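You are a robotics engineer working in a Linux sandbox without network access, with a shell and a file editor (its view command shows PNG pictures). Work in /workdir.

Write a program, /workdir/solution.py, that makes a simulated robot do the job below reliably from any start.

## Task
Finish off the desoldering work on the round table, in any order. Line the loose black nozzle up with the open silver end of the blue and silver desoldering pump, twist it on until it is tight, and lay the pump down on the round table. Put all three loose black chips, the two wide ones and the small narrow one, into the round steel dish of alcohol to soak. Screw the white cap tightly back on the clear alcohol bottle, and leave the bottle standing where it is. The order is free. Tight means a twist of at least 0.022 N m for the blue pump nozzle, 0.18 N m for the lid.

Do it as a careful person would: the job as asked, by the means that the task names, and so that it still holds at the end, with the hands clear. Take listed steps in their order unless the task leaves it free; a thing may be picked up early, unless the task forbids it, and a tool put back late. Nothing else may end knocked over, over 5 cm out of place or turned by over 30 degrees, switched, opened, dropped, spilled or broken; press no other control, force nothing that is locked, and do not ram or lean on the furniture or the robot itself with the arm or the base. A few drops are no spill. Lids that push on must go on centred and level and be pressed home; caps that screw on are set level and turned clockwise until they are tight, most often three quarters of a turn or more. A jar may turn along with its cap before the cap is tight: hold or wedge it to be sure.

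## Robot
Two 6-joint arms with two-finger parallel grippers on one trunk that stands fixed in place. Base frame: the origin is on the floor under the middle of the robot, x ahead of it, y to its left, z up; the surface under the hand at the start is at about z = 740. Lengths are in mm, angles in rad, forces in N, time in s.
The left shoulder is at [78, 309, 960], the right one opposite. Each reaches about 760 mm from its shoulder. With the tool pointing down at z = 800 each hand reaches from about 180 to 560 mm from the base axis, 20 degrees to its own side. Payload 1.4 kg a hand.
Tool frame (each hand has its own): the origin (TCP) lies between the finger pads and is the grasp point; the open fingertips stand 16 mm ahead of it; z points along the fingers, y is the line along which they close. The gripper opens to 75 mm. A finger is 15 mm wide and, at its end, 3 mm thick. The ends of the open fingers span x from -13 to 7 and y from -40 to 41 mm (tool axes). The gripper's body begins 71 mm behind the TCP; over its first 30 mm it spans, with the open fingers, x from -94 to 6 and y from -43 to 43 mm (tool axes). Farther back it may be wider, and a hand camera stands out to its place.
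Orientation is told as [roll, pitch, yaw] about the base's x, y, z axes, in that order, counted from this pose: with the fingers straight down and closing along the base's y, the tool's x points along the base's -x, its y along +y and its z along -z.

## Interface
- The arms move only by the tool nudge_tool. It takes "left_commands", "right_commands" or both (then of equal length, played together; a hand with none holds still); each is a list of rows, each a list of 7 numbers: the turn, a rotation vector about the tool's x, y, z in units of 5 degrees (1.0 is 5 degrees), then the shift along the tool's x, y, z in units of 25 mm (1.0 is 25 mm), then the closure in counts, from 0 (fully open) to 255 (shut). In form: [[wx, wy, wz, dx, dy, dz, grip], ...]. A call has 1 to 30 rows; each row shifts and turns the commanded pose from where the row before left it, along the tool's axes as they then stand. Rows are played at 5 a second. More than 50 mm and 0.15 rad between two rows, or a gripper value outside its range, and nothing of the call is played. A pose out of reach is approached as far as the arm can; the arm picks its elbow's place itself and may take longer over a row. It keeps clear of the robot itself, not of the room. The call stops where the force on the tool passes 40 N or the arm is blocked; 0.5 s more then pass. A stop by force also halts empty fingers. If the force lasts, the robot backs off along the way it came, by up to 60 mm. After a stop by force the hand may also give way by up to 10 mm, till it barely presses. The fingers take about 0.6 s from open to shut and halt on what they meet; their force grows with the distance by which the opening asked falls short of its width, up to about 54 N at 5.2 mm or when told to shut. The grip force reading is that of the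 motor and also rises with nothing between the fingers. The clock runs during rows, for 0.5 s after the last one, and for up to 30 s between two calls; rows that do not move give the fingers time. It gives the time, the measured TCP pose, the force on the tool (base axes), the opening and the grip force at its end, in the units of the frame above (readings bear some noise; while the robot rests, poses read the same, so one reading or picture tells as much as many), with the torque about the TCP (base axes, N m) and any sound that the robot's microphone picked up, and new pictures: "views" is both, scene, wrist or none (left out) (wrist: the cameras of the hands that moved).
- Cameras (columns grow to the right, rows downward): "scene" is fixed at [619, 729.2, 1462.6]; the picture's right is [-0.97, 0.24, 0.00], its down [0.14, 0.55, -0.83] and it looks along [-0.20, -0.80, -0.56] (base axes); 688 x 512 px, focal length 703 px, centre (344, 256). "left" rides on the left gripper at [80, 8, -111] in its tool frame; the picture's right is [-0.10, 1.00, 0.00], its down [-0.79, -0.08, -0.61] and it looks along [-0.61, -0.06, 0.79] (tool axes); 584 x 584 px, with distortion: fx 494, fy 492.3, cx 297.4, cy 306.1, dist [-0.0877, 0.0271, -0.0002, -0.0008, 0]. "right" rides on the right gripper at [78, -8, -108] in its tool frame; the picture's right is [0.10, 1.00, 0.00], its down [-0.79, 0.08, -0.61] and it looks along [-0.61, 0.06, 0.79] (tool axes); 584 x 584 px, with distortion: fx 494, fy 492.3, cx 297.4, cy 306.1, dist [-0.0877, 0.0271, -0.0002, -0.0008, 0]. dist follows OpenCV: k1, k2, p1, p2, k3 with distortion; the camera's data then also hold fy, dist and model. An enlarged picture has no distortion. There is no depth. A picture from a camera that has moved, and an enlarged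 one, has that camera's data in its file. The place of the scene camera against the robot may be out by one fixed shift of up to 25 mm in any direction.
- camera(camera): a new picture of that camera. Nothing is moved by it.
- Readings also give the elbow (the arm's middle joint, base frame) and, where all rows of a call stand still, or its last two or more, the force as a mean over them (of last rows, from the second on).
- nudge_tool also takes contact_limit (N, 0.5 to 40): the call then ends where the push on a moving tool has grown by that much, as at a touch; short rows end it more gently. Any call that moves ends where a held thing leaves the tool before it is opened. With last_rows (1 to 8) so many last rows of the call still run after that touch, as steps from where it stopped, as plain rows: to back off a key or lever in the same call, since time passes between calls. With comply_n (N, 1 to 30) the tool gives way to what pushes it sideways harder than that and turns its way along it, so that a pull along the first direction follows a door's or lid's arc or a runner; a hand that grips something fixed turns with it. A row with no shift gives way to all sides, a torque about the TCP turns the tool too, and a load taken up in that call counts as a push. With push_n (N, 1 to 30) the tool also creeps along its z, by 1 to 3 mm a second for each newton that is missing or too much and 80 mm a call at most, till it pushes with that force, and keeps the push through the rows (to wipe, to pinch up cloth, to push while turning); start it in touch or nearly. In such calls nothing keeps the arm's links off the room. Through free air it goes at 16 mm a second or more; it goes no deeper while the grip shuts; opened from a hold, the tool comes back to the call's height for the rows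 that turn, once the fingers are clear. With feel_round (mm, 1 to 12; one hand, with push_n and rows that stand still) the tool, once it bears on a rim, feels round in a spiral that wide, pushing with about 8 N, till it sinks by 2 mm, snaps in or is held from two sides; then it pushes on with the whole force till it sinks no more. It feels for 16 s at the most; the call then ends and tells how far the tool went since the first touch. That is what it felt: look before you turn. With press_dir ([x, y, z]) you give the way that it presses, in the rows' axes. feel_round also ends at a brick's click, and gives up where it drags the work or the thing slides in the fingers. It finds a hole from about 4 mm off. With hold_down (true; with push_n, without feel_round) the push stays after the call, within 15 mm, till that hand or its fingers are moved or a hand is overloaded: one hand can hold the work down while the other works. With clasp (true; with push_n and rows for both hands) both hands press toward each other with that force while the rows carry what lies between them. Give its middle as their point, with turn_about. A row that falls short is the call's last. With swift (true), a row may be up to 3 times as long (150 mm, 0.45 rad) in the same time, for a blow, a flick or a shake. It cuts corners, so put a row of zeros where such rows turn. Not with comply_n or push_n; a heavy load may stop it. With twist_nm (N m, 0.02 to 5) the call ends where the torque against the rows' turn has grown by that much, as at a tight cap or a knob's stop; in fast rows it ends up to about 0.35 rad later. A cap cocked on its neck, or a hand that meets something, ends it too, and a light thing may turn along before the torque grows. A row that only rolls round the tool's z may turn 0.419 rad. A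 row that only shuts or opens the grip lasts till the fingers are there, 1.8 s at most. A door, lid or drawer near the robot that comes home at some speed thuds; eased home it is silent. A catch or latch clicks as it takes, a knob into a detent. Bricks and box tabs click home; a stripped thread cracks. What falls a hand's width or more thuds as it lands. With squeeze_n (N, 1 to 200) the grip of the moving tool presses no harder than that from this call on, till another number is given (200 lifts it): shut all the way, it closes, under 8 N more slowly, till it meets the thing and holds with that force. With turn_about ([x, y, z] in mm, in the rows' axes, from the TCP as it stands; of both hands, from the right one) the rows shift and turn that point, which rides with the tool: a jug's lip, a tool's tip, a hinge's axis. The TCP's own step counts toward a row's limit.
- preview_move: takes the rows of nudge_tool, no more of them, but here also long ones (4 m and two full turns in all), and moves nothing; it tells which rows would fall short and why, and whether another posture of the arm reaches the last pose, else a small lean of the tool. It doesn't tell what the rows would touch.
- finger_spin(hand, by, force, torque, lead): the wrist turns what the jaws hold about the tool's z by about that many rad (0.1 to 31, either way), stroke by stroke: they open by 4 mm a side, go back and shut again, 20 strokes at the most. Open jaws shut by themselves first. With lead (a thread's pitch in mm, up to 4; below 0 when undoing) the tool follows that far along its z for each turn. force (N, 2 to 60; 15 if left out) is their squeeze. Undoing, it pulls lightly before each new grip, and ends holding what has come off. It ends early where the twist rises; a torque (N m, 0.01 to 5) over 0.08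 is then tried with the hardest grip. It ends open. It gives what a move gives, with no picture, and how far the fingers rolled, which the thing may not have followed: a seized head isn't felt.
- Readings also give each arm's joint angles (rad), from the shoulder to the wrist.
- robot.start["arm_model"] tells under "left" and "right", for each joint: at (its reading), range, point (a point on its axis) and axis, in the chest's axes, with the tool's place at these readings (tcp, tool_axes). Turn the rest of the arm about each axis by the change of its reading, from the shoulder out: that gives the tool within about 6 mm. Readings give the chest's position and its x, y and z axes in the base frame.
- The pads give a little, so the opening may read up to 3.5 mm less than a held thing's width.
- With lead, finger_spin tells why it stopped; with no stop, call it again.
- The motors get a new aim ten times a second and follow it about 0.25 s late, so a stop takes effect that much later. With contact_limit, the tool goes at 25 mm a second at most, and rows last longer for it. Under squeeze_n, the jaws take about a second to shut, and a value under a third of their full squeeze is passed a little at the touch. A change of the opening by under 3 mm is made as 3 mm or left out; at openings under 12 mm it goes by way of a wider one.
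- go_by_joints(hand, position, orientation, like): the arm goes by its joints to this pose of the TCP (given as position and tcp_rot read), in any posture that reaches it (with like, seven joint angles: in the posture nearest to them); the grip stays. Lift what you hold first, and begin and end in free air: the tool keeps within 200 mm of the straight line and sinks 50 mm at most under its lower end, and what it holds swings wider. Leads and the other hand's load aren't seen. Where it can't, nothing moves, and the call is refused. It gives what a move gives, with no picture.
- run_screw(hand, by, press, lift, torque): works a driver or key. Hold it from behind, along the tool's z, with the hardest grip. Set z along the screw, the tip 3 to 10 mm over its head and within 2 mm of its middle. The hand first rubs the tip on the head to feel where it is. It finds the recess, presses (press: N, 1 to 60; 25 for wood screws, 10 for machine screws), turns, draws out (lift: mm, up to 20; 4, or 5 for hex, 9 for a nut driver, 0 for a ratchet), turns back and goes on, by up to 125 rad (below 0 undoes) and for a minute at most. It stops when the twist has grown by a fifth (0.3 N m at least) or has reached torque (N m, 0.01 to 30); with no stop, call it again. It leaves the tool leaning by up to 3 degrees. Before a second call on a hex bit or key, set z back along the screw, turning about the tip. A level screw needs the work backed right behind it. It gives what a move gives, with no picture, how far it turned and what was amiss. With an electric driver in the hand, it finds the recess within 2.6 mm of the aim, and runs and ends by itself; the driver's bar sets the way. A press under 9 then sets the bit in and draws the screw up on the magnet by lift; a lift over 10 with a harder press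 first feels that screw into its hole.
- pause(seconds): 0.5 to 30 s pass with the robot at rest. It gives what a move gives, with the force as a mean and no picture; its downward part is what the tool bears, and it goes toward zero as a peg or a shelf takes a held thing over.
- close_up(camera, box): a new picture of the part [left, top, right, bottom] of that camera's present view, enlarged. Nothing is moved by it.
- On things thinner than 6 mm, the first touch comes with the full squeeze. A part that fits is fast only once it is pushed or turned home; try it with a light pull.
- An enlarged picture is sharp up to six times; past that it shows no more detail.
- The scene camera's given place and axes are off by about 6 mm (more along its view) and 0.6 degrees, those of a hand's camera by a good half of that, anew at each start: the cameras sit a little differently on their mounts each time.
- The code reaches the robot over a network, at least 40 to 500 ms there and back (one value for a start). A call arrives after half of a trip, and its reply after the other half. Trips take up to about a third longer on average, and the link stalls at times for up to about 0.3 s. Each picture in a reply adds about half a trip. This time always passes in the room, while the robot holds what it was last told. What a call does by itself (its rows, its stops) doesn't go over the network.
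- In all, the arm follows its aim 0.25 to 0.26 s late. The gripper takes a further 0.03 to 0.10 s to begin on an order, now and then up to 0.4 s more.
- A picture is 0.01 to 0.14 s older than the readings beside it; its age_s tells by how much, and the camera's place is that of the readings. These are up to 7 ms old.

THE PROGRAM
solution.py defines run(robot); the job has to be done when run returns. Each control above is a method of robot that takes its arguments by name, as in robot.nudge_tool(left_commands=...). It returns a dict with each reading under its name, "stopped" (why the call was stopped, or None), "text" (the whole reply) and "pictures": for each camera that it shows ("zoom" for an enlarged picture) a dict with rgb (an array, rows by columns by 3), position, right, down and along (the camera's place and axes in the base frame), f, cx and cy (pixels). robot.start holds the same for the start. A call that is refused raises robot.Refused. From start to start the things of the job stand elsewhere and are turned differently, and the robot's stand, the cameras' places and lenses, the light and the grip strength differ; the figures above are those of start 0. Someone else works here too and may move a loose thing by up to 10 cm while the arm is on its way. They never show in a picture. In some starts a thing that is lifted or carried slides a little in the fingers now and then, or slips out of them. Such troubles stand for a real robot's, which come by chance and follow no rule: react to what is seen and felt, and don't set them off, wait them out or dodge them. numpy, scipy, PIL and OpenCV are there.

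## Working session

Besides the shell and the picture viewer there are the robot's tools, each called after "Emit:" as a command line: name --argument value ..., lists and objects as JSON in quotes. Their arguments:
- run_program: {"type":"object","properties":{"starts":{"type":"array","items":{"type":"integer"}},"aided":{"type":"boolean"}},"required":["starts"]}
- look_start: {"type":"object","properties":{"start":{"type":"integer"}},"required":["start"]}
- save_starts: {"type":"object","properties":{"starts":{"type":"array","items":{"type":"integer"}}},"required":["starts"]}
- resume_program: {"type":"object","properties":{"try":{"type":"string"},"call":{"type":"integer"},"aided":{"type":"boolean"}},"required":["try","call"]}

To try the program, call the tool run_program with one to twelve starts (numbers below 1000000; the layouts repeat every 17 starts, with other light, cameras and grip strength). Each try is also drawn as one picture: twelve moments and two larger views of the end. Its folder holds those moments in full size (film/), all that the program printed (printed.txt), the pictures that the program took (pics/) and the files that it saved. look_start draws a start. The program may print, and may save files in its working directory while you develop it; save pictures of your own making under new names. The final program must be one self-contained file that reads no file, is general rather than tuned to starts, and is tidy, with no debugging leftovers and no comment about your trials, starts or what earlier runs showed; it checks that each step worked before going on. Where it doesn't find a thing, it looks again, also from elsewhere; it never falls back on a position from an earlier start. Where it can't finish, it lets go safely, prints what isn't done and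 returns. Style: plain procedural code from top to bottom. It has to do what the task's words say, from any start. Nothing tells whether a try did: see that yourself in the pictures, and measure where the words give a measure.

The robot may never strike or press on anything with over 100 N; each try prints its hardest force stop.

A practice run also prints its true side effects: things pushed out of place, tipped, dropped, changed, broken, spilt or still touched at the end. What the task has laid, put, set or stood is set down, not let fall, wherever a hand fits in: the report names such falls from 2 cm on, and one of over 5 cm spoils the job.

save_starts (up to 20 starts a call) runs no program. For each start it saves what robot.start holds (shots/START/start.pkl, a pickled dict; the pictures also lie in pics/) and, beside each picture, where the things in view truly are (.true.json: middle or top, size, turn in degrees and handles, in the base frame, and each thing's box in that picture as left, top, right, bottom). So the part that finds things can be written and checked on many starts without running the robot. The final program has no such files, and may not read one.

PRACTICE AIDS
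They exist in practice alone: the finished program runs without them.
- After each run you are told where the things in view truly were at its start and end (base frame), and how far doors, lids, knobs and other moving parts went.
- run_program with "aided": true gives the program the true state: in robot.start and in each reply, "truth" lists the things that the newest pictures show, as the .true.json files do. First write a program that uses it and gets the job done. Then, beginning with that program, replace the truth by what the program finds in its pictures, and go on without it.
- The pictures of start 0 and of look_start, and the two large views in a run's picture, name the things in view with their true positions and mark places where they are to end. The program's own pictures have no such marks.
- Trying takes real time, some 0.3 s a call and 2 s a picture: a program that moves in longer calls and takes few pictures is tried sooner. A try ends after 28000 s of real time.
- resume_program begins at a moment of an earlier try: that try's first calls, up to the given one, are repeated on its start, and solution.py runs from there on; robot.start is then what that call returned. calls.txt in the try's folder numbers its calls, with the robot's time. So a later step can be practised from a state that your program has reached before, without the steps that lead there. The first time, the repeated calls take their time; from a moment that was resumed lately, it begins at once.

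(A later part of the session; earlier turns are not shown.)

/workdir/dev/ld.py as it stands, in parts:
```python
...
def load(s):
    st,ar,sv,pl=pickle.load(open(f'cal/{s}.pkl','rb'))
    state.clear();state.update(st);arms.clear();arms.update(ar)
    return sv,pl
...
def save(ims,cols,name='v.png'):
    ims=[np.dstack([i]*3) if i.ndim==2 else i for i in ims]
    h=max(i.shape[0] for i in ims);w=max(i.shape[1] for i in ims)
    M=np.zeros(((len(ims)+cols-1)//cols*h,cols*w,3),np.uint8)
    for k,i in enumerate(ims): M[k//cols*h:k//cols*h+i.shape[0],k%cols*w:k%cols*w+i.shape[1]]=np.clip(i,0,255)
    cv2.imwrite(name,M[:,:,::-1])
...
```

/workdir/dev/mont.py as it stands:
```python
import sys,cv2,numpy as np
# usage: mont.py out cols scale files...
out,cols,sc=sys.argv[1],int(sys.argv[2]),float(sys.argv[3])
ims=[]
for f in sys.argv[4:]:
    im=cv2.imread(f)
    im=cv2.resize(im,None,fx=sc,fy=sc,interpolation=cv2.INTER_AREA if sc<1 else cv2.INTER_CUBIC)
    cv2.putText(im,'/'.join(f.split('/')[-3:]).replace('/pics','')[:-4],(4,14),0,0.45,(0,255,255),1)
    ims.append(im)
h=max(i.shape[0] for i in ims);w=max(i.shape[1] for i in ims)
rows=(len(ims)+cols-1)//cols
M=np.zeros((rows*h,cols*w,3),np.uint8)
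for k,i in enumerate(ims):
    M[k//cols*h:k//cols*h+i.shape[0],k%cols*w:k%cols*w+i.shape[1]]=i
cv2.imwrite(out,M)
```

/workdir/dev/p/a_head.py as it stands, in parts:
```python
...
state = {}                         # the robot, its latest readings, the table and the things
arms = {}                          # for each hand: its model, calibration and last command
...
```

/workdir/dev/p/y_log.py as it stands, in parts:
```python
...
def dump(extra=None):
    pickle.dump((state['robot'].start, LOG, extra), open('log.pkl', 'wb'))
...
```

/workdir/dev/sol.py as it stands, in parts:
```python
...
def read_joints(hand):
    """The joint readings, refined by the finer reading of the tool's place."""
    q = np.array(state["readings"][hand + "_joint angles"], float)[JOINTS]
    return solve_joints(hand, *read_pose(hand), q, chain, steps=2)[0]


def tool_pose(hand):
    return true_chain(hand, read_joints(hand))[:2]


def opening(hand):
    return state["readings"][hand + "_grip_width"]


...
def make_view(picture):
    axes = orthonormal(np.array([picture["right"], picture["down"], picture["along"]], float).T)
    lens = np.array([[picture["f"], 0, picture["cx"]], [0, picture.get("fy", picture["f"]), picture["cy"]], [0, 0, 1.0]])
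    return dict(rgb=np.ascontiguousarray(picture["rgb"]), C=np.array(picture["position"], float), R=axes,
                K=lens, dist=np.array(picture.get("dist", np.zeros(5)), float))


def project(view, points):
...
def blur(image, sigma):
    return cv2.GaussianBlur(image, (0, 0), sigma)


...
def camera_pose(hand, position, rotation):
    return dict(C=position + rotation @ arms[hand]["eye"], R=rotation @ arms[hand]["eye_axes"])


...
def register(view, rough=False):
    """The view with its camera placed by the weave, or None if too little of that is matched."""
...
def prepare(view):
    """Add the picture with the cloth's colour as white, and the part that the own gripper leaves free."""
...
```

```bash
cd /workdir; cat dev/p/d_view.py dev/p/e_cloth.py
```

```text
# ---------------------------------------------------------------- pictures

def make_view(picture):
    axes = orthonormal(np.array([picture["right"], picture["down"], picture["along"]], float).T)
    lens = np.array([[picture["f"], 0, picture["cx"]], [0, picture.get("fy", picture["f"]), picture["cy"]], [0, 0, 1.0]])
    return dict(rgb=np.ascontiguousarray(picture["rgb"]), C=np.array(picture["position"], float), R=axes,
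                K=lens, dist=np.array(picture.get("dist", np.zeros(5)), float))


def project(view, points):
    local = (points - view["C"]) @ view["R"]
    depth = np.maximum(local[..., 2], 1e-3)
    x, y = local[..., 0] / depth, local[..., 1] / depth
    k1, k2, p1, p2, _ = view["dist"]
    if k1:
        r2 = np.minimum(x * x + y * y, 2.0)
        scale = 1 + k1 * r2 + k2 * r2 * r2
        x, y = (x * scale + 2 * p1 * x * y + p2 * (r2 + 2 * x * x),
                y * scale + p1 * (r2 + 2 * y * y) + 2 * p2 * x * y)
    lens = view["K"]
    return np.stack([lens[0, 0] * x + lens[0, 2], lens[1, 1] * y + lens[1, 2]], -1)


def rays(view, pixels):
    flat = cv2.undistortPoints(np.array(pixels, float).reshape(-1, 1, 2), view["K"], view["dist"]).reshape(-1, 2)
    return np.c_[flat, np.ones(len(flat))] @ view["R"].T


def on_level(view, pixels, height=0.0):
    """Where the rays through pixels meet the level plane at a height over the table."""
    directions = rays(view, pixels)
    return view["C"] + directions * ((TABLE_Z + height - view["C"][2]) / directions[:, 2])[:, None]


def sample(view, points, image=None):
    """The picture's values at a two-dimensional array of points in space."""
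    pixels = project(view, points).astype(np.float32)
    return cv2.remap(view["rgb"] if image is None else image, pixels[..., 0], pixels[..., 1], cv2.INTER_LINEAR)


def level_grid(corner, shape, pitch, height=0.0):
    grid = np.empty((*shape, 3), np.float32)
    grid[..., 0] = (corner[0] + pitch * np.arange(shape[0]))[:, None]
    grid[..., 1] = corner[1] + pitch * np.arange(shape[1])
    grid[..., 2] = TABLE_Z + height
    return grid


def displaced(view, change):
    """A view whose camera is shifted by change[:3] and turned by change[3:] mm at 300 mm."""
    return dict(view, C=view["C"] + change[:3], R=turn(change[3:] / 300) @ view["R"])


def blur(image, sigma):
    return cv2.GaussianBlur(image, (0, 0), sigma)


def scene_view(box=None):
    if box is None:
        view = make_view(call("camera", camera="scene")["pictures"]["scene"])
    else:
        view = make_view(call("close_up", camera="scene", box=[int(v) for v in box])["pictures"]["zoom"])
    return dict(view, C=state["scene"]["C"], R=state["scene"]["R"])


def scene_close_up(middle, reach):
    """An enlarged scene picture of everything within reach of a point."""
    whole = state["scene"]
    rows, columns = whole["rgb"].shape[:2]
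    half = reach * whole["K"][0, 0] / norm(middle - whole["C"]) * np.array([1.0, rows / columns])
    centre = np.clip(project(whole, middle), half, [columns, rows] - half)
    return scene_view([*(centre - half), *(centre + half)])


def hand_view(hand, box=None):
    """A new picture of a hand's camera, placed by the calibrated arm model."""
    if box is None:
        view = make_view(call("camera", camera=hand)["pictures"][hand])
    else:
        view = make_view(call("close_up", camera=hand, box=[int(v) for v in box])["pictures"]["zoom"])
    return dict(view, **camera_pose(hand, *tool_pose(hand)), hand=hand, q=read_joints(hand), width=opening(hand))


def camera_pose(hand, position, rotation):
    return dict(C=position + rotation @ arms[hand]["eye"], R=rotation @ arms[hand]["eye_axes"])


# ---------------------------------------------------------------- the hand's true pose, from the tablecloth

MAP_PITCH = 0.6
MAP_SIZE = 1200
PATCH = 18


def weave(rgb):
    """The cloth's fine mottle at unit contrast in a picture of the table's plane, and where it shows."""
    colour = rgb.astype(np.float32)
    grey = np.log(colour.mean(2) + 5)
    smooth = blur(colour, 1.7)
    plain = np.abs(blur(grey, 1.5) - blur(grey, 4.2)) < 0.06
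    cloth = plain & (smooth.mean(2) > 45) & (smooth[..., 0] > smooth[..., 2])
    cloth = cv2.erode(cloth.astype(np.uint8), np.ones((5, 5))).astype(np.float32)

    def local_mean(image, sigma):
        return blur(image * cloth, sigma) / (blur(cloth, sigma) + 1e-4)

    fine = (local_mean(grey, 0.85) - local_mean(grey, 4.2)) * cloth
    return fine / np.sqrt(local_mean(fine * fine, 6.5) + 1e-6) * cloth, cloth


def build_map(views):
    """Lay the weave of the views together; later views replace earlier ones."""
    corner = state["table"][:2] - MAP_SIZE * MAP_PITCH / 2
    grid = level_grid(corner, (MAP_SIZE, MAP_SIZE), MAP_PITCH)
    pattern, known = np.zeros((2, MAP_SIZE, MAP_SIZE), np.float32)
    for view in views:
        fine, cloth = weave(sample(view, grid))
        pattern, known = np.where(cloth > 0, fine, pattern), np.maximum(known, cloth)
    state["map"] = dict(grid=grid, pattern=pattern, known=known)


def match_patches(view, search, most):
    """Points of the table as the view places them, and where the map has the same weave."""
    grid, pattern, known = (state["map"][key] for key in ("grid", "pattern", "known"))
    shown = np.argwhere((sample(view, grid[::8, ::8]).max(2) > 45) & (known[::8, ::8] > 0)) * 8
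    if len(shown) < 40:
        return np.zeros((0, 3)), np.zeros((0, 3))
    border = PATCH + search
    low, high = np.maximum(shown.min(0), search), np.minimum(shown.max(0), MAP_SIZE - search)
    fine, cloth = weave(sample(view, grid[low[0]:high[0], low[1]:high[1]]))
    cover = cv2.blur(cloth, (2 * PATCH, 2 * PATCH))[PATCH:-PATCH:16, PATCH:-PATCH:16]
    places = np.argwhere(cover > 0.75) * 16 + PATCH
    seen, mapped = [], []
    for i, j in places[np.unique(np.linspace(0, len(places) - 1, min(most, len(places))).astype(int))]:
        a, b = low + (i, j)
        score = cv2.matchTemplate(pattern[a - border:a + border, b - border:b + border],
                                  fine[i - PATCH:i + PATCH, j - PATCH:j + PATCH], cv2.TM_CCORR)
        k, m = np.unravel_index(score.argmax(), score.shape)
        if score[k, m] > 0.25 * (2 * PATCH) ** 2 and 0 < min(k, m) and max(k, m) < 2 * search:
            shift = [k + peak_offset(*score[k - 1:k + 2, m]) - search, m + peak_offset(*score[k, m - 1:m + 2]) - search, 0]
            seen.append(grid[a, b])
            mapped.append(grid[a, b] + MAP_PITCH * np.array(shift))
    return np.array(seen, float).reshape(-1, 3), np.array(mapped, float).reshape(-1, 3)


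def peak_offset(before, peak, after):
    return 0.5 * (after - before) / max(2 * peak - after - before, 1e-9)


def fit_camera(view, points, pixels):
    """The view with its camera placed so that the points fall on the pixels, and what is left over."""
    fit = least_squares(lambda x: np.r_[(project(displaced(view, x), points) - pixels).ravel(), x * 0.02],
                        np.zeros(6), loss="soft_l1", f_scale=0.3)
    return displaced(view, fit.x), fit.fun[:-6]


def register(view, rough=False):
    """The view with its camera placed by the weave, or None if too little of that is matched."""
    stages = [(100, 2.5, 90), (12, 1.5, 150), (3, 1.0, 250)] if rough else [(20, 1.2, 100), (3, 0.5, 250)]
    for search, tolerance, most in stages:
        seen, mapped = match_patches(view, search, most)
        if len(seen) < 15:
            return None
        agree = cv2.findHomography(seen[:, :2], mapped[:, :2], cv2.RANSAC, tolerance, maxIters=5000)[1].ravel() > 0
        if agree.sum() < 12:
            return None
        points, pixels = mapped[agree], project(view, seen[agree])
        view = fit_camera(view, points, pixels)[0]
    return dict(view, points=points, pixels=pixels) if len(points) >= 25 else None


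def look(hand):
    """Take a hand picture and correct the hand's pose by it."""
    arm = arms[hand]
    view = hand_view(hand)
    placed = register(view)
    if placed is None or np.linalg.eigvalsh(np.cov(placed["points"][:, :2].T))[0] < 12 ** 2:
        return view
    position, rotation = tool_pose(hand)
    seen_rotation = placed["R"] @ arm["eye_axes"].T
    seen_position = placed["C"] - seen_rotation @ arm["eye"]
    arm["fix"] = (arm["fix"][0] + seen_position - position,
                  rotvec_of(seen_rotation @ rotation.T @ turn(arm["fix"][1])))
    return placed
```

```bash
cd /workdir; cat dev/p/f_survey.py dev/p/g_find.py dev/p/y_log.py dev/build.sh dev/ld.py; cat dev/x3.py
```

```text
# ---------------------------------------------------------------- survey and calibration

def find_table(view):
    """The middle of the round table, from the largest even patch of cloth that a scene picture shows."""
    corner, pitch = np.array([0.0, -600.0]), 3.0
    colour = blur(sample(view, level_grid(corner, (400, 400), pitch)).astype(np.float32), 1) + 1
    warmth = np.log(colour[..., 0] / colour[..., 2])
    light = colour.mean(2) > 0.6 * np.percentile(colour.mean(2), 93)
    cloth = cv2.morphologyEx((light & (warmth < 0.5)).astype(np.uint8), cv2.MORPH_CLOSE, np.ones((9, 9)))
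    inside = cv2.circle(np.zeros((241, 241), np.float32), (120, 120), 100, 1, -1)
    outside = cv2.circle(np.zeros((241, 241), np.float32), (120, 120), 112, 1, 16)
    score = cv2.filter2D(cloth.astype(np.float32), -1, inside - outside, borderType=cv2.BORDER_CONSTANT)
    return at_height(corner + pitch * np.array(np.unravel_index(score.argmax(), score.shape)), 0)


def viewing_posture(hand, point, roll, height, lean=0.0, bank=0.0):
    """Joint readings from which the hand's camera has a point of the table in the clear part of its picture."""
    yaw = bearing(hand, point) + roll
    for extra in np.arange(0.0, 0.9, 0.1):
        for ahead in (0.4, 0.55):
            rotation = attitude(yaw, lean + extra) @ turn([bank, 0, 0])
            sight = rotation @ [-np.sin(ahead), 0, np.cos(ahead)]
            eye = point + sight * height / sight[2]
            position = eye - rotation @ arms[hand]["eye"]
            q = posture(hand, position, rotation)
            if q is not None and position[2] >= CLEAR_Z - 15:
                return q
    return None


def survey_views(hand):
    """Pictures of the hand's side of the table from well differing postures."""
    side = 1.0 if hand == "left" else -1.0
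    stations = [(-50, 200, 0.0, 320, -0.2, 0.0), (-140, 150, -1.3, 320, 0.0, 0.0), (-170, 60, 0.0, 380, -0.1, 0.2),
                (-170, 70, 1.1, 310, 0.0, 0.0), (-50, 60, 0.0, 320, 0.25, -0.2)]
    views = []
    for dx, dy, roll, height, lean, bank in stations:
        q = viewing_posture(hand, state["table"] + [dx, side * dy, 0], side * roll, height, lean, side * bank)
        if q is not None:
            swing(hand, q)
            views.append(hand_view(hand))
    return views


FINGERTIP = np.array([5.0, 1.6, 15.0])    # the point that find_fingertips sees; y is counted from the pad


def find_fingertips(hand, views):
    """Pixels of the two open fingertips, which stay dark while the background changes."""
    grey = np.max([view["rgb"].mean(2) for view in views], 0).astype(np.float32)
    view = dict(views[0], C=arms[hand]["eye"], R=arms[hand]["eye_axes"])
    tips = []
    for side in (-1, 1):
        u, v = project(view, fingertip(side, 75.0)).astype(int)
        window = cv2.resize(grey[v - 45:v + 45, u - 45:u + 45], None, fx=4, fy=4, interpolation=cv2.INTER_CUBIC)
        dark = window < (np.percentile(window, 2) + np.percentile(window, 70)) / 2
        _, labels = cv2.connectedComponents(dark.astype(np.uint8))
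        rows, columns = np.nonzero(labels == np.bincount(labels[-1][dark[-1]]).argmax())
        end = rows < rows.min() + 24
        tips.append([(columns[end].mean() - 1.5) / 4 + u - 45, (rows[end].mean() - 1.5) / 4 + v - 45])
    return np.array(tips)


def fingertip(side, width):
    return np.array([FINGERTIP[0], side * (width / 2 + FINGERTIP[1]), FINGERTIP[2]])


def calibrate_eye(hand, views):
    """Find where the camera sits on its hand from where it sees the fingertips."""
    arm = arms[hand]
    tips = np.array([fingertip(side, opening(hand)) for side in (-1, 1)])
    pixels = find_fingertips(hand, views)
    view = dict(views[0], C=arm["eye"], R=arm["eye_axes"])
    fit = least_squares(lambda x: np.r_[(project(displaced(view, x), tips) - pixels).ravel() / 0.3, x[:3] / 4, x[3:] / 1.5], np.zeros(6))
    if np.abs(fit.x).max() < 20:
        view = displaced(view, fit.x)
        arm["eye"], arm["eye_axes"] = view["C"], view["R"]


def level_scene(views):
    """Tilt the scene camera until the table is a true plane to all the hand pictures."""
    scene = state["scene"]
    scene_pixels = [project(scene, view["points"]) for view in views]

    def refit(tilt):
        tilted = displaced(scene, np.r_[0, 0, 0, tilt, 0])
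        return tilted, [fit_camera(view, on_level(tilted, pixels), view["pixels"])
                        for view, pixels in zip(views, scene_pixels)]

    fit = least_squares(lambda tilt: np.concatenate([rest for _, rest in refit(tilt - 100)[1]]), np.full(2, 100.0),
                        diff_step=0.003, loss="soft_l1", f_scale=0.3, max_nfev=4)
    state["scene"], fits = refit(fit.x - 100)
    return [view for view, _ in fits]


def calibrate_arms(views):
    """Fit the joints' offsets and give, and the map's place and scale, to the placed hand pictures."""
    middle = state["table"]
    spreads = np.r_[np.radians([2.0, 2.0, 2.0, 3.0, 3.0, 3.0]), np.radians([0.01, 0.08, 0.08, 0.4, 0.4, 0.3]), 1.0, 1.0]

    def apply(x):
        for hand, values in zip(HANDS, x[5:].reshape(2, -1) * spreads):
            arms[hand].update(offsets=values[:6], sag=SAG + values[6:12], shift=np.r_[values[12:], 2 * x[4]])
        spin = turn(0.01 * x[3] * UP)
        return lambda view: dict(view, C=middle + (1 + 0.05 * x[0]) * spin @ (view["C"] - middle) + np.r_[30 * x[1:3], 0],
                                 R=spin @ view["R"])

    def misfit(x):
        to_base = apply(x)
        errors = [x]
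        for view in map(to_base, views):
            model = camera_pose(view["hand"], *true_chain(view["hand"], view["q"])[:2])
            errors += [(view["C"] - model["C"]) / 1.0, cv2.Rodrigues(view["R"] @ model["R"].T)[0].ravel() / 0.004]
        return np.concatenate(errors)

    fit = least_squares(misfit, np.zeros(5 + 2 * len(spreads)), loss="soft_l1", f_scale=2.0, max_nfev=12)
    to_base = apply(fit.x)
    state["scene"] = to_base(state["scene"])
    return [to_base(view) for view in views]


def calibrate(scene_views, hand_views):
    for hand in HANDS:
        calibrate_eye(hand, [view for view in hand_views if view["hand"] == hand])
    build_map(scene_views)
    placed = [view for view in (register(view, rough=True) for view in hand_views) if view is not None]
    placed = calibrate_arms(level_scene(placed))
    scene_views = [dict(view, C=state["scene"]["C"], R=state["scene"]["R"]) for view in scene_views]
    build_map(scene_views)
    return scene_views, placed


def survey(robot):
    """Look the table over with all three cameras and calibrate them and the arms against it."""
    state.update(robot=robot, readings=dict(robot.start), scene=make_view(robot.start["pictures"]["scene"]))
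    for hand in HANDS:
        load_arm(hand, robot.start)
    for hand in HANDS:
        park(hand)
    whole = scene_view()
    state["table"] = find_table(whole)
    scene_views = [whole] + [scene_close_up(state["table"] + [-110, dy, 0], 210) for dy in (-130, 130)]
    hand_views = []
    for hand in HANDS:
        hand_views += survey_views(hand)
        park(hand)
    scene_views, hand_views = calibrate(scene_views, hand_views)
    return [prepare(view) for view in scene_views[1:] + hand_views]


# ---------------------------------------------------------------- finding things

FINGER = np.array([[16, -6, 3], [4, -16, 4.5], [-8, -27, 6.5], [-20, -38, 12], [-31, -47, 17],
                   [-43, -68, 22], [-50, -92, 25], [-70, -92, 25]], float)    # z, back x, thickness


def finger_corners(side, width):
    return np.array([[x, side * (width / 2 + y), z] for z, back, thick in FINGER for x in (7, back) for y in (0, thick)])


def prepare(view):
    """Add the picture with the cloth's colour as white, and the part that the own gripper leaves free."""
    rows, columns = view["rgb"].shape[:2]
    free = np.zeros((rows, columns), np.uint8)
    free[3:-3, 3:-3] = 1
    if "hand" in view:
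        own = dict(view, C=arms[view["hand"]]["eye"], R=arms[view["hand"]]["eye_axes"])
        body = np.array([[x, y, -58] for x in (7, -40) for y in (-70, 70)], float)
        for corners in (finger_corners(-1, view["width"]), finger_corners(1, view["width"]), body):
            hull = cv2.convexHull(project(own, corners).astype(np.int32))
            cv2.fillConvexPoly(free, hull, 0)
            cv2.polylines(free, [hull], True, 0, 7)
    grid = state["map"]["grid"][::8, ::8]
    colours = sample(view, grid)[(sample(view, grid, free) > 0) & (state["map"]["known"][::8, ::8] > 0)]
    colours = colours if len(colours) > 30 else view["rgb"].reshape(-1, 3)
    cloth = np.median(colours[colours.mean(1) >= np.percentile(colours.mean(1), 40)], 0)
    return dict(view, tone=(view["rgb"] / cloth).astype(np.float32), free=free.astype(np.float32))


def region(middle, reach, pitch, height):
    count = 2 * int(reach / pitch) + 1
    return level_grid(np.asarray(middle[:2]) - pitch * (count // 2), (count, count), pitch, height)


def ring_score(view, grid, radius, pitch):
    """For each point of a level grid, how well edges run along a circle round it, and how much of that shows."""
    tone = np.log(blur(sample(view, grid, view["tone"]), 0.8) + 0.1)
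    free = cv2.erode((sample(view, grid, view["free"]) > 0.99).astype(np.float32), np.ones((5, 5)))
    gx, gy = (cv2.Sobel(tone, -1, *order, scale=1 / 8) for order in ((0, 1), (1, 0)))
    xx, yy, xy = (gx * gx).sum(2), (gy * gy).sum(2), (gx * gy).sum(2)
    weight = free / (xx + yy + 0.035 ** 2)
    offsets = np.arange(-int(radius / pitch) - 3, int(radius / pitch) + 4) * pitch
    x, y = np.meshgrid(offsets, offsets, indexing="ij")
    ring = np.exp(-0.5 * ((np.hypot(x, y) - radius) / (0.7 * pitch)) ** 2).astype(np.float32)
    ring /= ring.sum()
    angle = 2 * np.arctan2(y, x)

    def correlate(image, kernel):
        return cv2.filter2D(image, -1, kernel.astype(np.float32), borderType=cv2.BORDER_CONSTANT)

    score = correlate((xx - yy) * weight, ring * np.cos(angle)) + correlate(2 * xy * weight, ring * np.sin(angle))
    return score, correlate(free, ring)


def best_point(score, grid):
    """The grid's point with the highest score, finer than the grid, and that score."""
    i, j = np.unravel_index(score[1:-1, 1:-1].argmax(), (len(score) - 2, score.shape[1] - 2))
    i, j = i + 1, j + 1
    steps = np.clip([peak_offset(*score[i - 1:i + 2, j]), peak_offset(*score[i, j - 1:j + 2])], -1, 1)
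    return at_height(grid[i, j, :2] + steps * (grid[1, 0, 0] - grid[0, 0, 0]), 0), float(score[i, j])


def find_rings(views, rings, middle, reach, pitch):
    """The place of an upright round thing with edges at rings (height, radius), and how clearly it shows."""
    margin = max(radius for _, radius in rings) + 3 * pitch
    total = shown = 0
    for height, radius in rings:
        grid = region(middle, reach + margin, pitch, height)
        for view in views:
            score, seen = ring_score(view, grid, radius, pitch)
            total, shown = total + score, shown + seen
    score = total / (shown + 0.15 * len(rings) * np.sqrt(len(views)))
    score[np.linalg.norm(grid[..., :2] - middle[:2], axis=2) > reach] = 0
    return best_point(score, grid)


import pickle, time
np.set_printoptions(precision=2, suppress=True, linewidth=200)
LOG = []
_call = call
def call(name, **a):
    r = _call(name, **a)
    LOG.append((name, a, {k: v for k, v in r.items() if k != 'pictures'}, r.get('pictures')))
    return r
def dump(extra=None):
    pickle.dump((state['robot'].start, LOG, extra), open('log.pkl', 'wb'))
def tr(*names):
    out=[]
    for t in state['readings'].get('truth',[]):
        if any(n in t['name'] for n in names): out.append((t['name'][-8:],t.get('centre'),t.get('yaw'),t.get('tilt')))
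    return out
def tpos(name):
    return np.array([t for t in state['robot'].start['truth'] if t['name']==name][0]['centre'])
def say(tag,hand):
    r=state['readings']; p,R=tool_pose(hand)
    print(tag,'t',r['time_s'],p,'z',R[:,2],'F',r[hand+'_force'],r[hand+'_moment'],'w',r[hand+'_grip_width'],r[hand+'_grip_force'],r['stopped'] or '')
def extra(r):
    return [l for l in r['text'].split('\n') if not l.startswith(('left_','right_','time_s','chest'))]
_settle=settle
def settle(hand,position,rotation,**k):
    n=len(LOG); ok=_settle(hand,position,rotation,**k); SET.append((len(LOG)-n,round(norm(position-tool_pose(hand)[0]),1))); return ok
SET=[]
def snap(middle,reach=70): return scene_close_up(np.array(middle,float),reach)
def keep():
    pickle.dump(({k:v for k,v in state.items() if k!='robot'},arms,state['robot'].start),open('state.pkl','wb'))
def restore(robot,path):
    st,ar,start=pickle.load(open(path,'rb')); state.update(st); arms.update(ar); state['robot']=robot; state['readings'].update(robot.start)
#!/bin/bash
# build.sh experiment.py : parts + logging + experiment -> solution.py
cd /workdir/dev; cat p/[a-w]_*.py p/y_log.py "$@" > ../solution.py; cat p/[a-w]_*.py > sol.py
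from sol import *
import sol,pickle,json,sys,time,os,glob
np.set_printoptions(precision=2,suppress=True,linewidth=200)
def load(s):
    st,ar,sv,pl=pickle.load(open(f'cal/{s}.pkl','rb'))
    state.clear();state.update(st);arms.clear();arms.update(ar)
    return sv,pl
def truth(s):
    return {t['name']:t for t in json.load(open(f'../shots/{s%17}/pics/000_scene.true.json'))['things']}
STARTS=sorted(int(f[4:-4]) for f in glob.glob('cal/*.pkl'))
def save(ims,cols,name='v.png'):
    ims=[np.dstack([i]*3) if i.ndim==2 else i for i in ims]
    h=max(i.shape[0] for i in ims);w=max(i.shape[1] for i in ims)
    M=np.zeros(((len(ims)+cols-1)//cols*h,cols*w,3),np.uint8)
    for k,i in enumerate(ims): M[k//cols*h:k//cols*h+i.shape[0],k%cols*w:k%cols*w+i.shape[1]]=np.clip(i,0,255)
    cv2.imwrite(name,M[:,:,::-1])
def loadp(s):
    sv,pl=load(s)
    return [prepare(v) for v in sv[1:]],[prepare(dict(v,width=75)) for v in pl]
def run(robot):
  try:
    V=survey(robot); h='left'
    cap,_=find_rings(V,[(16,13.5)],tpos('lid'),25,1.0)
    bot,_=find_rings(V,[(66,26.5),(72,24)],tpos('alcohol bottle'),25,1.0)
    print(cap,bot)
    R=attitude(bearing(h,cap)); P=at_height(cap,18.5)
    swing(h,posture(h,at_height(cap,205),R)); set_grip(h,50)
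    line(h,P+65*UP,R); v=prepare(look(h)); print('fix',arms[h]['fix'])
    cap2,sc=find_rings([v],[(16,13.5)],cap,10,0.4); print(cap2-cap,sc); P=at_height(cap2,18.5)
    line(h,P+12*UP,R); settle(h,P+8*UP,R,tolerance=1.5); look(h);print('fix',arms[h]['fix']); settle(h,P,R); look(h); say('at cap',h); snap(P)
    set_grip(h,0,30); say('grip',h); look(h); say('grip',h)
    line(h,P+60*UP,R); look(h); hand_view(h,[200,170,400,370]); print(tr('lid'))
    line(h,at_height(cap,205),R)
    R=attitude(bearing(h,bot)+0.5)
    swing(h,posture(h,at_height(bot,205),R)); v=prepare(look(h)); print('fix',arms[h]['fix'])
    b2,sc=find_rings([v],[(66,26.5),(72,24)],bot,10,0.4); print(b2-bot,sc)
    line(h,at_height(bot,175),R); look(h); hand_view(h,[180,130,420,370]); snap(at_height(bot,120))
    settle(h,at_height(bot,158),R); look(h); settle(h,at_height(bot,157),R); look(h);say('over',h); hand_view(h,[180,130,420,370]); snap(at_height(bot,130),50);print(tr('lid','bottle'))
    keep()
    print(line(h,at_height(bot,130),R,step=3,contact_limit=6)); look(h); say('down',h); snap(at_height(bot,130),50);print(tr('lid','bottle'))
    for i in range(3):
        r=call('finger_spin',hand=h,by=3.0,force=20,torque=0.2,lead=3.0); arms[h]['aim']=read_joints(h); print(extra(r)); say('spin',h); snap(at_height(bot,110),70);print(tr('lid','bottle'))
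    set_grip(h,60); line(h,at_height(bot,205),R); look(h); print(SET)
  finally: dump()
```

```bash
cd /workdir; cat runs/008_start14/printed.txt | cut -c1-400; ls runs/008_start14 runs/008_start14/pics; cat shots/14/pics/000_scene.true.json | head -120
```

```text
[247.51  70.87 740.  ] [351.36 146.77 740.  ]
fix (array([-0.1 ,  1.24, -1.41]), array([ 0.01,  0.  , -0.  ]))
[-0.45  0.36  0.  ] 0.7989094982411291
fix (array([ 0.6 ,  2.29, -2.38]), array([ 0.01,  0.  , -0.  ]))
at cap t 75.6 [247.61  71.96 758.23] z [ 0.  0. -1.] F [1.6, -1.8, -1.2] [0.03, 0.03, 0.01] w 50.0 0.0 
grip t 78.9 [247.6   73.11 758.48] z [-0.    0.01 -1.  ] F [1.1, -0.2, 0.2] [0.01, -0.03, 0.02] w 26.6 27.3 
grip t 78.9 [247.16  72.76 758.46] z [-0.  0. -1.] F [1.1, -0.2, 0.2] [0.01, -0.03, 0.02] w 26.6 27.3 
[('lid', [254.0, 72.0, 802.0], -45.0, 1)]
fix (array([ 0.04, -1.11,  0.81]), array([ 0., -0., -0.]))
[3.33 0.12 0.  ] 0.5415347348088804
over t 101.0 [351.37 147.8  897.13] z [ 0.  0. -1.] F [5.9, -2.3, 0.0] [0.08, 0.05, -0.07] w 26.6 27.4 
[('l bottle', [359.0, 146.0, 806.0], 79.0, 0), ('lid', [361.0, 146.0, 887.0], 7.0, 1)]
stopped in row 6 (left hand): the force on the tool changed by as much as was asked; the commanded pose now lies on the row's line, as far along as the tool got
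down t 104.7 [352.04 147.42 891.09] z [ 0.01 -0.   -1.  ] F [0.1, 0.1, 0.8] [0.0, 0.01, 0.0] w 26.6 27.0 
[('l bottle', [359.0, 146.0, 806.0], 78.0, 0), ('lid', [362.0, 146.0, 881.0], 7.0, 1)]
['fingers rolled: 2.321', 'strokes: 5', 'stopped: the arm has no room for the strokes']
spin t 142.5 [351.74 140.74 882.29] z [-0.01  0.02 -1.  ] F [2.7, -1.4, 0.2] [-0.07, 0.05, -0.02] w 20.9 16.9 the arm has no room for the strokes
[('l bottle', [361.0, 143.0, 807.0], 73.0, 2), ('lid', [427.0, 128.0, 748.0], -125.0, 180)]
['fingers rolled: 0.052', 'strokes: 3', 'stopped: the arm has no room for the strokes']
spin t 198.2 [351.66 139.62 861.82] z [-0.    0.05 -1.  ] F [-1.5, 1.8, 2.5] [-0.02, 0.03, 0.05] w 36.0 16.0 the arm has no room for the strokes
[('l bottle', [363.0, 143.0, 807.0], 72.0, 3), ('lid', [427.0, 128.0, 748.0], -125.0, 180)]
['fingers rolled: 0.052', 'strokes: 3']
spin t 260.8 [353.01 136.64 860.75] z [-0.    0.07 -1.  ] F [-0.5, 0.9, 2.2] [0.08, -0.01, 0.0] w 74.9 0.0 
[('l bottle', [362.0, 143.0, 806.0], 71.0, 0), ('lid', [427.0, 128.0, 748.0], -125.0, 180)]
[(3, 1.3), (5, 0.5), (5, 0.5), (4, 0.5)]
runs/008_start14:
calls.txt
film
film.png
log.pkl
pics
printed.txt
solution.py
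state.pkl

runs/008_start14/pics:
000_left.json
000_left.png
000_right.json
000_right.png
000_scene.json
000_scene.png
004_scene.json
004_scene.png
005_zoom.json
005_zoom.png
006_zoom.json
006_zoom.png
008_left.json
008_left.png
011_left.json
011_left.png
013_left.json
013_left.png
016_left.json
016_left.png
018_left.json
018_left.png
022_right.json
022_right.png
025_right.json
025_right.png
027_right.json
027_right.png
030_right.json
030_right.png
032_right.json
032_right.png
039_left.json
039_left.png
045_left.json
045_left.png
052_left.json
052_left.png
053_zoom.json
053_zoom.png
056_left.json
056_left.png
058_left.json
058_left.png
059_zoom.json
059_zoom.png
063_left.json
063_left.png
065_left.json
065_left.png
067_zoom.json
067_zoom.png
068_zoom.json
068_zoom.png
075_left.json
075_left.png
081_left.json
081_left.png
082_zoom.json
082_zoom.png
083_zoom.json
083_zoom.png
085_left.json
085_left.png
086_zoom.json
086_zoom.png
089_zoom.json
089_zoom.png
092_zoom.json
092_zoom.png
095_zoom.json
095_zoom.png
098_left.json
098_left.png
{"time_s": 0.0, "things": [{"name": "alcohol bottle", "centre": [359.0, 146.0, 806.0], "size": [52.0, 52.0, 133.0], "yaw": 79.0, "tilt": 0, "foot_top_z": [740.0, 873.0], "box": [289, 213, 323, 292]}, {"name": "salvaged KVM3618T driver chip", "centre": [448.0, -232.0, 742.0], "size": [31.0, 28.0, 5.0], "yaw": 119.0, "tilt": 0, "foot_top_z": [740.0, 745.0], "box": [174, 460, 205, 485]}, {"name": "wash dish", "centre": [481.0, -99.0, 763.0], "size": [88.0, 86.0, 46.0], "yaw": -45.0, "tilt": 0, "foot_top_z": [740.0, 786.0], "box": [242, 360, 313, 435]}, {"name": "salvaged KVM3618 driver chip", "centre": [365.0, -86.0, 742.0], "size": [31.0, 28.0, 5.0], "yaw": 135.0, "tilt": 0, "foot_top_z": [740.0, 745.0], "box": [206, 360, 229, 380]}, {"name": "logic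 chip", "centre": [417.0, -20.0, 743.0], "size": [19.0, 8.0, 6.0], "yaw": -144.0, "tilt": 0, "foot_top_z": [740.0, 746.0], "box": [269, 351, 283, 358]}, {"name": "blue desoldering pump", "centre": [348.0, 21.0, 750.0], "size": [20.0, 20.0, 153.0], "yaw": -52.0, "tilt": 90, "foot_top_z": [739.0, 760.0], "box": [203, 310, 306, 329]}, {"name": "round table", "top": [495.0, 0.0, 740.0], "size": [400.0, 400.0], "yaw": -45.0}, {"name": "lid", "centre": [255.0, 71.0, 748.0], "size": [28.0, 28.0, 16.0], "yaw": -45.0, "tilt": 0, "foot_top_z": [740.0, 756.0], "box": [219, 275, 237, 293]}, {"name": "blue pump release button", "centre": [360.0, 30.0, 761.0], "handles": [[360.0, 30.0, 763.0]], "moves": "slides", "axis": [0.01, 0.0, -1.0], "now": -0.0, "shut_open": [0.0, 2.0]}, {"name": "blue pump plunger", "centre": [399.0, 60.0, 753.0], "handles": [[406.0, 65.0, 756.0]], "moves": "slides", "axis": [-0.79, -0.61, -0.01], "now": -0.0, "shut_open": [0.0, 26.0], "box": [271, 307, 303, 318]}, {"name": "blue pump nozzle", "centre": [297.0, -85.0, 753.0], "size": [20.0, 20.0, 27.0], "yaw": -45.0, "tilt": 0, "foot_top_z": [740.0, 767.0], "box": [174, 338, 189, 358]}, {"name": "newspaper", "centre": [586.0, 100.0, 744.0], "corners": [[626.0, 256.0, 740.0], [427.0, 76.0, 740.0], [535.0, -44.0, 744.0], [734.0, 136.0, 744.0]], "top_z": 755.0, "own_corners": [[427.0, 76.0, 740.0], [454.0, 46.0, 740.0], [652.0, 227.0, 740.0], [626.0, 256.0, 740.0]], "lies_open": 0.57, "box": [319, 300, 528, 396]}, {"name": "blue soldering iron", "centre": [588.0, -197.0, 755.0], "size": [31.0, 31.0, 224.0], "yaw": -97.0, "tilt": 86, "foot_top_z": [732.0, 777.0], "box": [234, 443, 340, 512]}, {"name": "white pocket screwdriver", "centre": [615.0, -75.0, 746.0], "size": [13.0, 11.0, 123.0], "yaw": 174.0, "tilt": 90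, "foot_top_z": [740.0, 751.0], "box": [348, 406, 409, 473]}]}
```

View /workdir/start0/pics/000_scene.png

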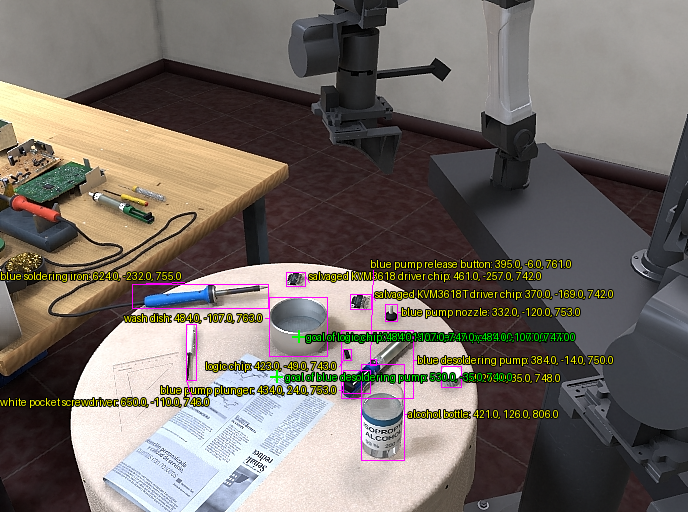

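```bash
cd /workdir; P=runs/008_start14/pics; python3 dev/mont.py dev/v.png 3 0.9 $P/065_left.png $P/067_zoom.png $P/068_zoom.png $P/081_left.png $P/082_zoom.png $P/083_zoom.png
```

```text
(no output)
```

View /workdir/dev/v.png

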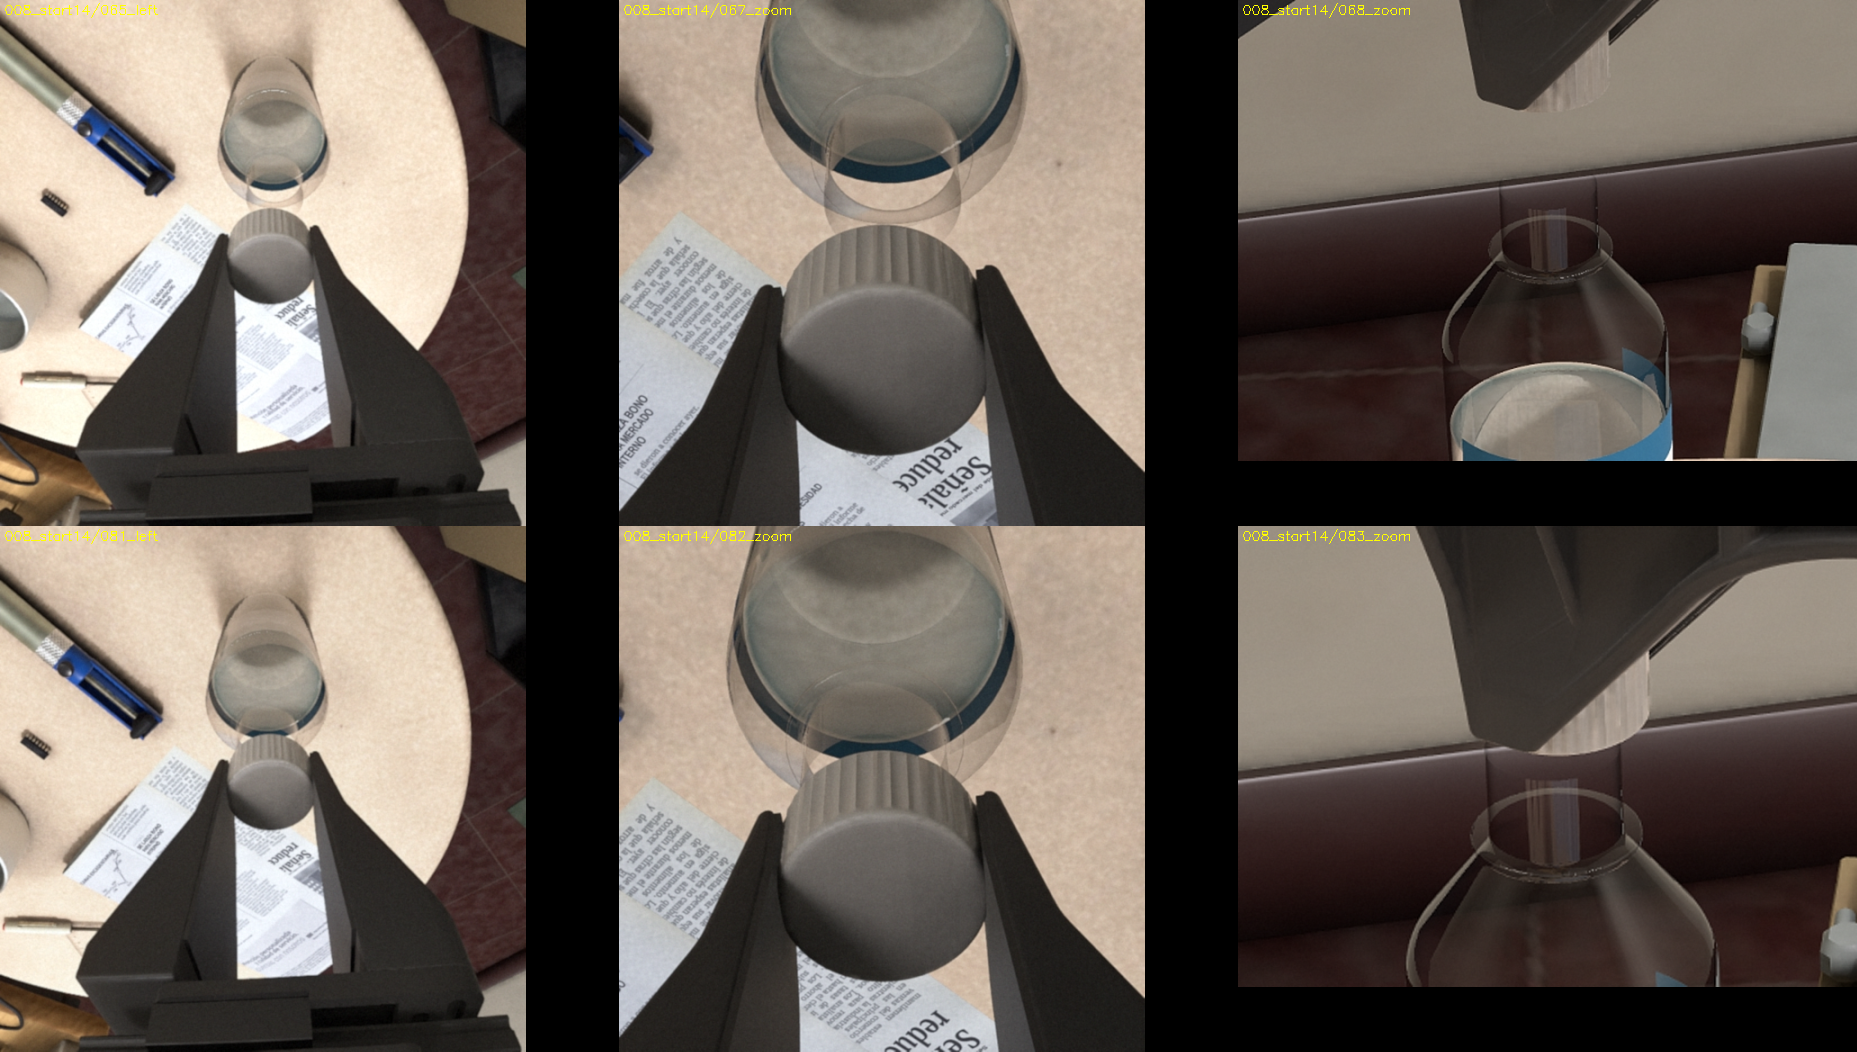

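```bash
cd /workdir/dev; cat >> ld.py <<'EOF'
def replay(run, state_file='state.pkl'):
    """restore calibration of a run, give function to get registered view of LOG entry"""
    st,ar,start=pickle.load(open(f'../runs/{run}/{state_file}','rb')); state.clear(); state.update(st); arms.clear(); arms.update(ar)
    start,LOG,extra=pickle.load(open(f'../runs/{run}/log.pkl','rb'))
    return LOG,extra
def logview(LOG,i,hand):
    name,a,r,pics=LOG[i]
    rd={}
    for e in LOG[:i+1]: rd.update(e[2])
    state['readings']=rd
    v=make_view(list(pics.values())[0])
    if hand=='scene': return dict(v,C=state['scene']['C'],R=state['scene']['R'])
    arms[hand]['fix']=(np.zeros(3),np.zeros(3))
    return dict(v,**camera_pose(hand,*tool_pose(hand)),hand=hand,q=read_joints(hand),width=opening(hand))
def pictures(LOG):
    return [(i,e[0],e[1].get('camera')) for i,e in enumerate(LOG) if e[3]]
EOF
cat > t12.py <<'EOF'
from ld import *
LOG,_=replay('008_start14')
print(pictures(LOG))
for i,e in enumerate(LOG):
    if e[0]=='close_up' and e[1]['camera']=='left':
        p=e[3]['zoom']; print(i,e[1],{k:(v if k!='rgb' else v.shape) for k,v in p.items()})
        p=LOG[i-1][3]['left']; print({k:(v if k!='rgb' else v.shape) for k,v in p.items()})
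EOF
python3 t12.py
```

```text
[(2, 'camera', 'scene'), (3, 'close_up', 'scene'), (4, 'close_up', 'scene'), (6, 'camera', 'left'), (8, 'camera', 'left'), (10, 'camera', 'left'), (12, 'camera', 'left'), (14, 'camera', 'left'), (17, 'camera', 'right'), (19, 'camera', 'right'), (21, 'camera', 'right'), (23, 'camera', 'right'), (25, 'camera', 'right'), (30, 'camera', 'left'), (35, 'camera', 'left'), (41, 'camera', 'left'), (42, 'close_up', 'scene'), (44, 'camera', 'left'), (46, 'camera', 'left'), (47, 'close_up', 'left'), (50, 'camera', 'left'), (52, 'camera', 'left'), (53, 'close_up', 'left'), (54, 'close_up', 'scene'), (60, 'camera', 'left'), (65, 'camera', 'left'), (66, 'close_up', 'left'), (67, 'close_up', 'scene'), (69, 'camera', 'left'), (70, 'close_up', 'scene'), (72, 'close_up', 'scene'), (74, 'close_up', 'scene'), (76, 'close_up', 'scene'), (79, 'camera', 'left')]
47 {'camera': 'left', 'box': [200, 170, 400, 370]} {'position': array([205.6, 130.1, 922.5]), 'right': array([0.85, 0.52, 0.02]), 'down': array([ 0.39, -0.66,  0.64]), 'along': array([ 0.35, -0.54, -0.77]), 'f': 1424.8, 'cx': 284.0, 'cy': 398.0, 'age_s': 0.036, 'rgb': (584, 584, 3)}
{'position': array([205.6, 130.1, 922.5]), 'right': array([0.85, 0.52, 0.02]), 'down': array([ 0.39, -0.66,  0.64]), 'along': array([ 0.35, -0.54, -0.77]), 'f': 494.0, 'cx': 297.4, 'cy': 306.1, 'fy': 492.3, 'dist': array([-0.09,  0.03, -0.  , -0.  ,  0.  ]), 'model': 'radial', 'age_s': 0.031, 'rgb': (584, 584, 3)}
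53 {'camera': 'left', 'box': [180, 130, 420, 370]} {'position': array([ 274.9,  149.8, 1024.5]), 'right': array([ 0.12,  0.99, -0.  ]), 'down': array([ 0.75, -0.09,  0.66]), 'along': array([ 0.65, -0.08, -0.75]), 'f': 1181.2, 'cx': 285.2, 'cy': 429.4, 'age_s': 0.052, 'rgb': (584, 584, 3)}
{'position': array([ 274.9,  149.7, 1024.6]), 'right': array([ 0.12,  0.99, -0.  ]), 'down': array([ 0.75, -0.09,  0.66]), 'along': array([ 0.65, -0.08, -0.75]), 'f': 494.0, 'cx': 297.4, 'cy': 306.1, 'fy': 492.3, 'dist': array([-0.09,  0.03, -0.  , -0.  ,  0.  ]), 'model': 'radial', 'age_s': 0.047, 'rgb': (584, 584, 3)}
66 {'camera': 'left', 'box': [180, 130, 420, 370]} {'position': array([ 274.2,  149.2, 1004.3]), 'right': array([0.12, 0.99, 0.01]), 'down': array([ 0.75, -0.09,  0.65]), 'along': array([ 0.65, -0.07, -0.76]), 'f': 1181.2, 'cx': 285.2, 'cy': 429.4, 'age_s': 0.029, 'rgb': (584, 584, 3)}
{'position': array([ 274.2,  149.1, 1004.3]), 'right': array([0.12, 0.99, 0.01]), 'down': array([ 0.75, -0.09,  0.65]), 'along': array([ 0.65, -0.07, -0.76]), 'f': 494.0, 'cx': 297.4, 'cy': 306.1, 'fy': 492.3, 'dist': array([-0.09,  0.03, -0.  , -0.  ,  0.  ]), 'model': 'radial', 'age_s': 0.035, 'rgb': (584, 584, 3)}
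```

```bash
cd /workdir/dev; cat > t13.py <<'EOF'
from ld import *
LOG,_=replay('008_start14')
V=[]
for i in (6,8,10,12,14,17,19,21,23,25,50,52,65):
    h=LOG[i][1]['camera']
    v=register(logview(LOG,i,h))
    if v is None: print(i,'none'); continue
    V.append(prepare(v))
    if i in (52,65):
        z=logview(LOG,i+1,h); z=dict(z,C=v['C'],R=v['R']); V.append(prepare(z))
for i in (54,67): V.append(prepare(logview(LOG,i,'scene')))
pickle.dump(V,open('bv.pkl','wb'))
def tensor(v):
    t=np.log(blur(v['tone'],0.8)+0.1)
    gx,gy=(cv2.Sobel(t,-1,*o,scale=1/8) for o in ((1,0),(0,1)))
    xx,yy,xy=(gx*gx).sum(2),(gy*gy).sum(2),(gx*gy).sum(2)
    w=v['free']/(xx+yy+0.02**2)
    return np.dstack([(xx-yy)*w,2*xy*w,v['free']])
T=[tensor(v) for v in V]
A=np.linspace(0,2*np.pi,60,endpoint=False)
def hr(c,hs,rs,idx):
    H,R,AA=np.meshgrid(hs,rs,A,indexing='ij')
    P=np.stack([c[0]+R*np.cos(AA),c[1]+R*np.sin(AA),740+H],-1).reshape(-1,60,3)
    P2=np.stack([c[0]+R*np.cos(AA+.01),c[1]+R*np.sin(AA+.01),740+H],-1).reshape(-1,60,3)
    tot=0;n=0
    for k in idx:
        p=project(V[k],P);d=project(V[k],P2)-p;an=2*np.arctan2(d[...,1],d[...,0])
        p=p.astype(np.float32);s=cv2.remap(T[k],p[...,0],p[...,1],cv2.INTER_LINEAR)
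        tot=tot-(s[...,0]*np.cos(an)+s[...,1]*np.sin(an)).mean(1);n=n+s[...,2].mean(1)
    return (tot/(n+.3)).reshape(len(hs),len(rs))
from scipy.optimize import minimize
hs=np.arange(0,140,.5);rs=np.arange(6,30,.25)
idx=range(len(V))
best=None
for dx in np.arange(-2,5,1.):
  row=[]
  for dy in np.arange(-2,2.1,1.):
    S=hr([351.36+dx,146.77+dy],np.arange(0,140,1.),np.arange(8,28,.5),idx); row.append(np.sort(S.ravel())[-40:].mean())
  print(dx,np.round(row,3))
EOF
time python3 t13.py
```

```text
-2.0 [0.47 0.49 0.52 0.5  0.46]
-1.0 [0.5  0.54 0.58 0.54 0.49]
0.0 [0.53 0.56 0.6  0.56 0.5 ]
1.0 [0.54 0.57 0.58 0.54 0.5 ]
2.0 [0.53 0.55 0.56 0.52 0.48]
3.0 [0.5  0.53 0.53 0.49 0.46]
4.0 [0.46 0.49 0.49 0.47 0.44]
real	0m22.834s
user	0m21.849s
sys	0m1.168s
```

```bash
cd /workdir/dev; python3 - <<'EOF'
src=open('t13.py').read().split("best=None")[0]
exec(src)
c=[351.36+.25,146.77]
ims=[]
hz=[k for k,v in enumerate(V) if 'hand' in v and v['K'][0,0]>600]
hn=[k for k,v in enumerate(V) if 'hand' in v and v['K'][0,0]<600]
sc=[k for k,v in enumerate(V) if 'hand' not in v]
for idx in (hn,hz,sc,range(len(V))):
    S=hr(c,hs,rs,idx)
    im=cv2.resize(np.clip(S[::-1]*300,0,255),None,fx=4,fy=3,interpolation=cv2.INTER_NEAREST).astype(np.uint8)
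    im=np.dstack([im]*3)
    for h in range(0,140,10): cv2.putText(im,str(h),(0,int((139.75-h)*6)+4),0,.4,(255,255,0))
    for r in range(8,30,4): cv2.putText(im,str(r),(int((r-6)*16)-4,835),0,.4,(255,255,0))
    ims.append(im)
    m=(S==cv2.dilate(S,np.ones((7,7))))&(S>.35)
    print(sorted([(hs[i],rs[j],round(float(S[i,j]),2)) for i,j in np.argwhere(m)],key=lambda t:-t[2])[:14])
save(ims,4)
EOF
```

```text
[(np.float64(66.0), np.float64(26.25), 0.7), (np.float64(75.0), np.float64(26.25), 0.66), (np.float64(69.5), np.float64(24.75), 0.65), (np.float64(92.5), np.float64(26.25), 0.53), (np.float64(64.0), np.float64(24.0), 0.51), (np.float64(68.0), np.float64(22.75), 0.48), (np.float64(1.0), np.float64(24.5), 0.37), (np.float64(5.0), np.float64(26.0), 0.37)]
[(np.float64(68.0), np.float64(25.25), 0.7), (np.float64(74.0), np.float64(26.5), 0.66), (np.float64(93.0), np.float64(25.75), 0.51), (np.float64(20.5), np.float64(24.25), 0.48)]
[(np.float64(117.0), np.float64(11.25), 0.54), (np.float64(68.0), np.float64(26.25), 0.53), (np.float64(69.0), np.float64(25.0), 0.52), (np.float64(71.5), np.float64(22.75), 0.51), (np.float64(117.0), np.float64(13.5), 0.43), (np.float64(94.5), np.float64(25.0), 0.4)]
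[(np.float64(66.0), np.float64(26.25), 0.71), (np.float64(69.0), np.float64(25.0), 0.67), (np.float64(75.0), np.float64(26.25), 0.65), (np.float64(92.5), np.float64(26.0), 0.51)]
```

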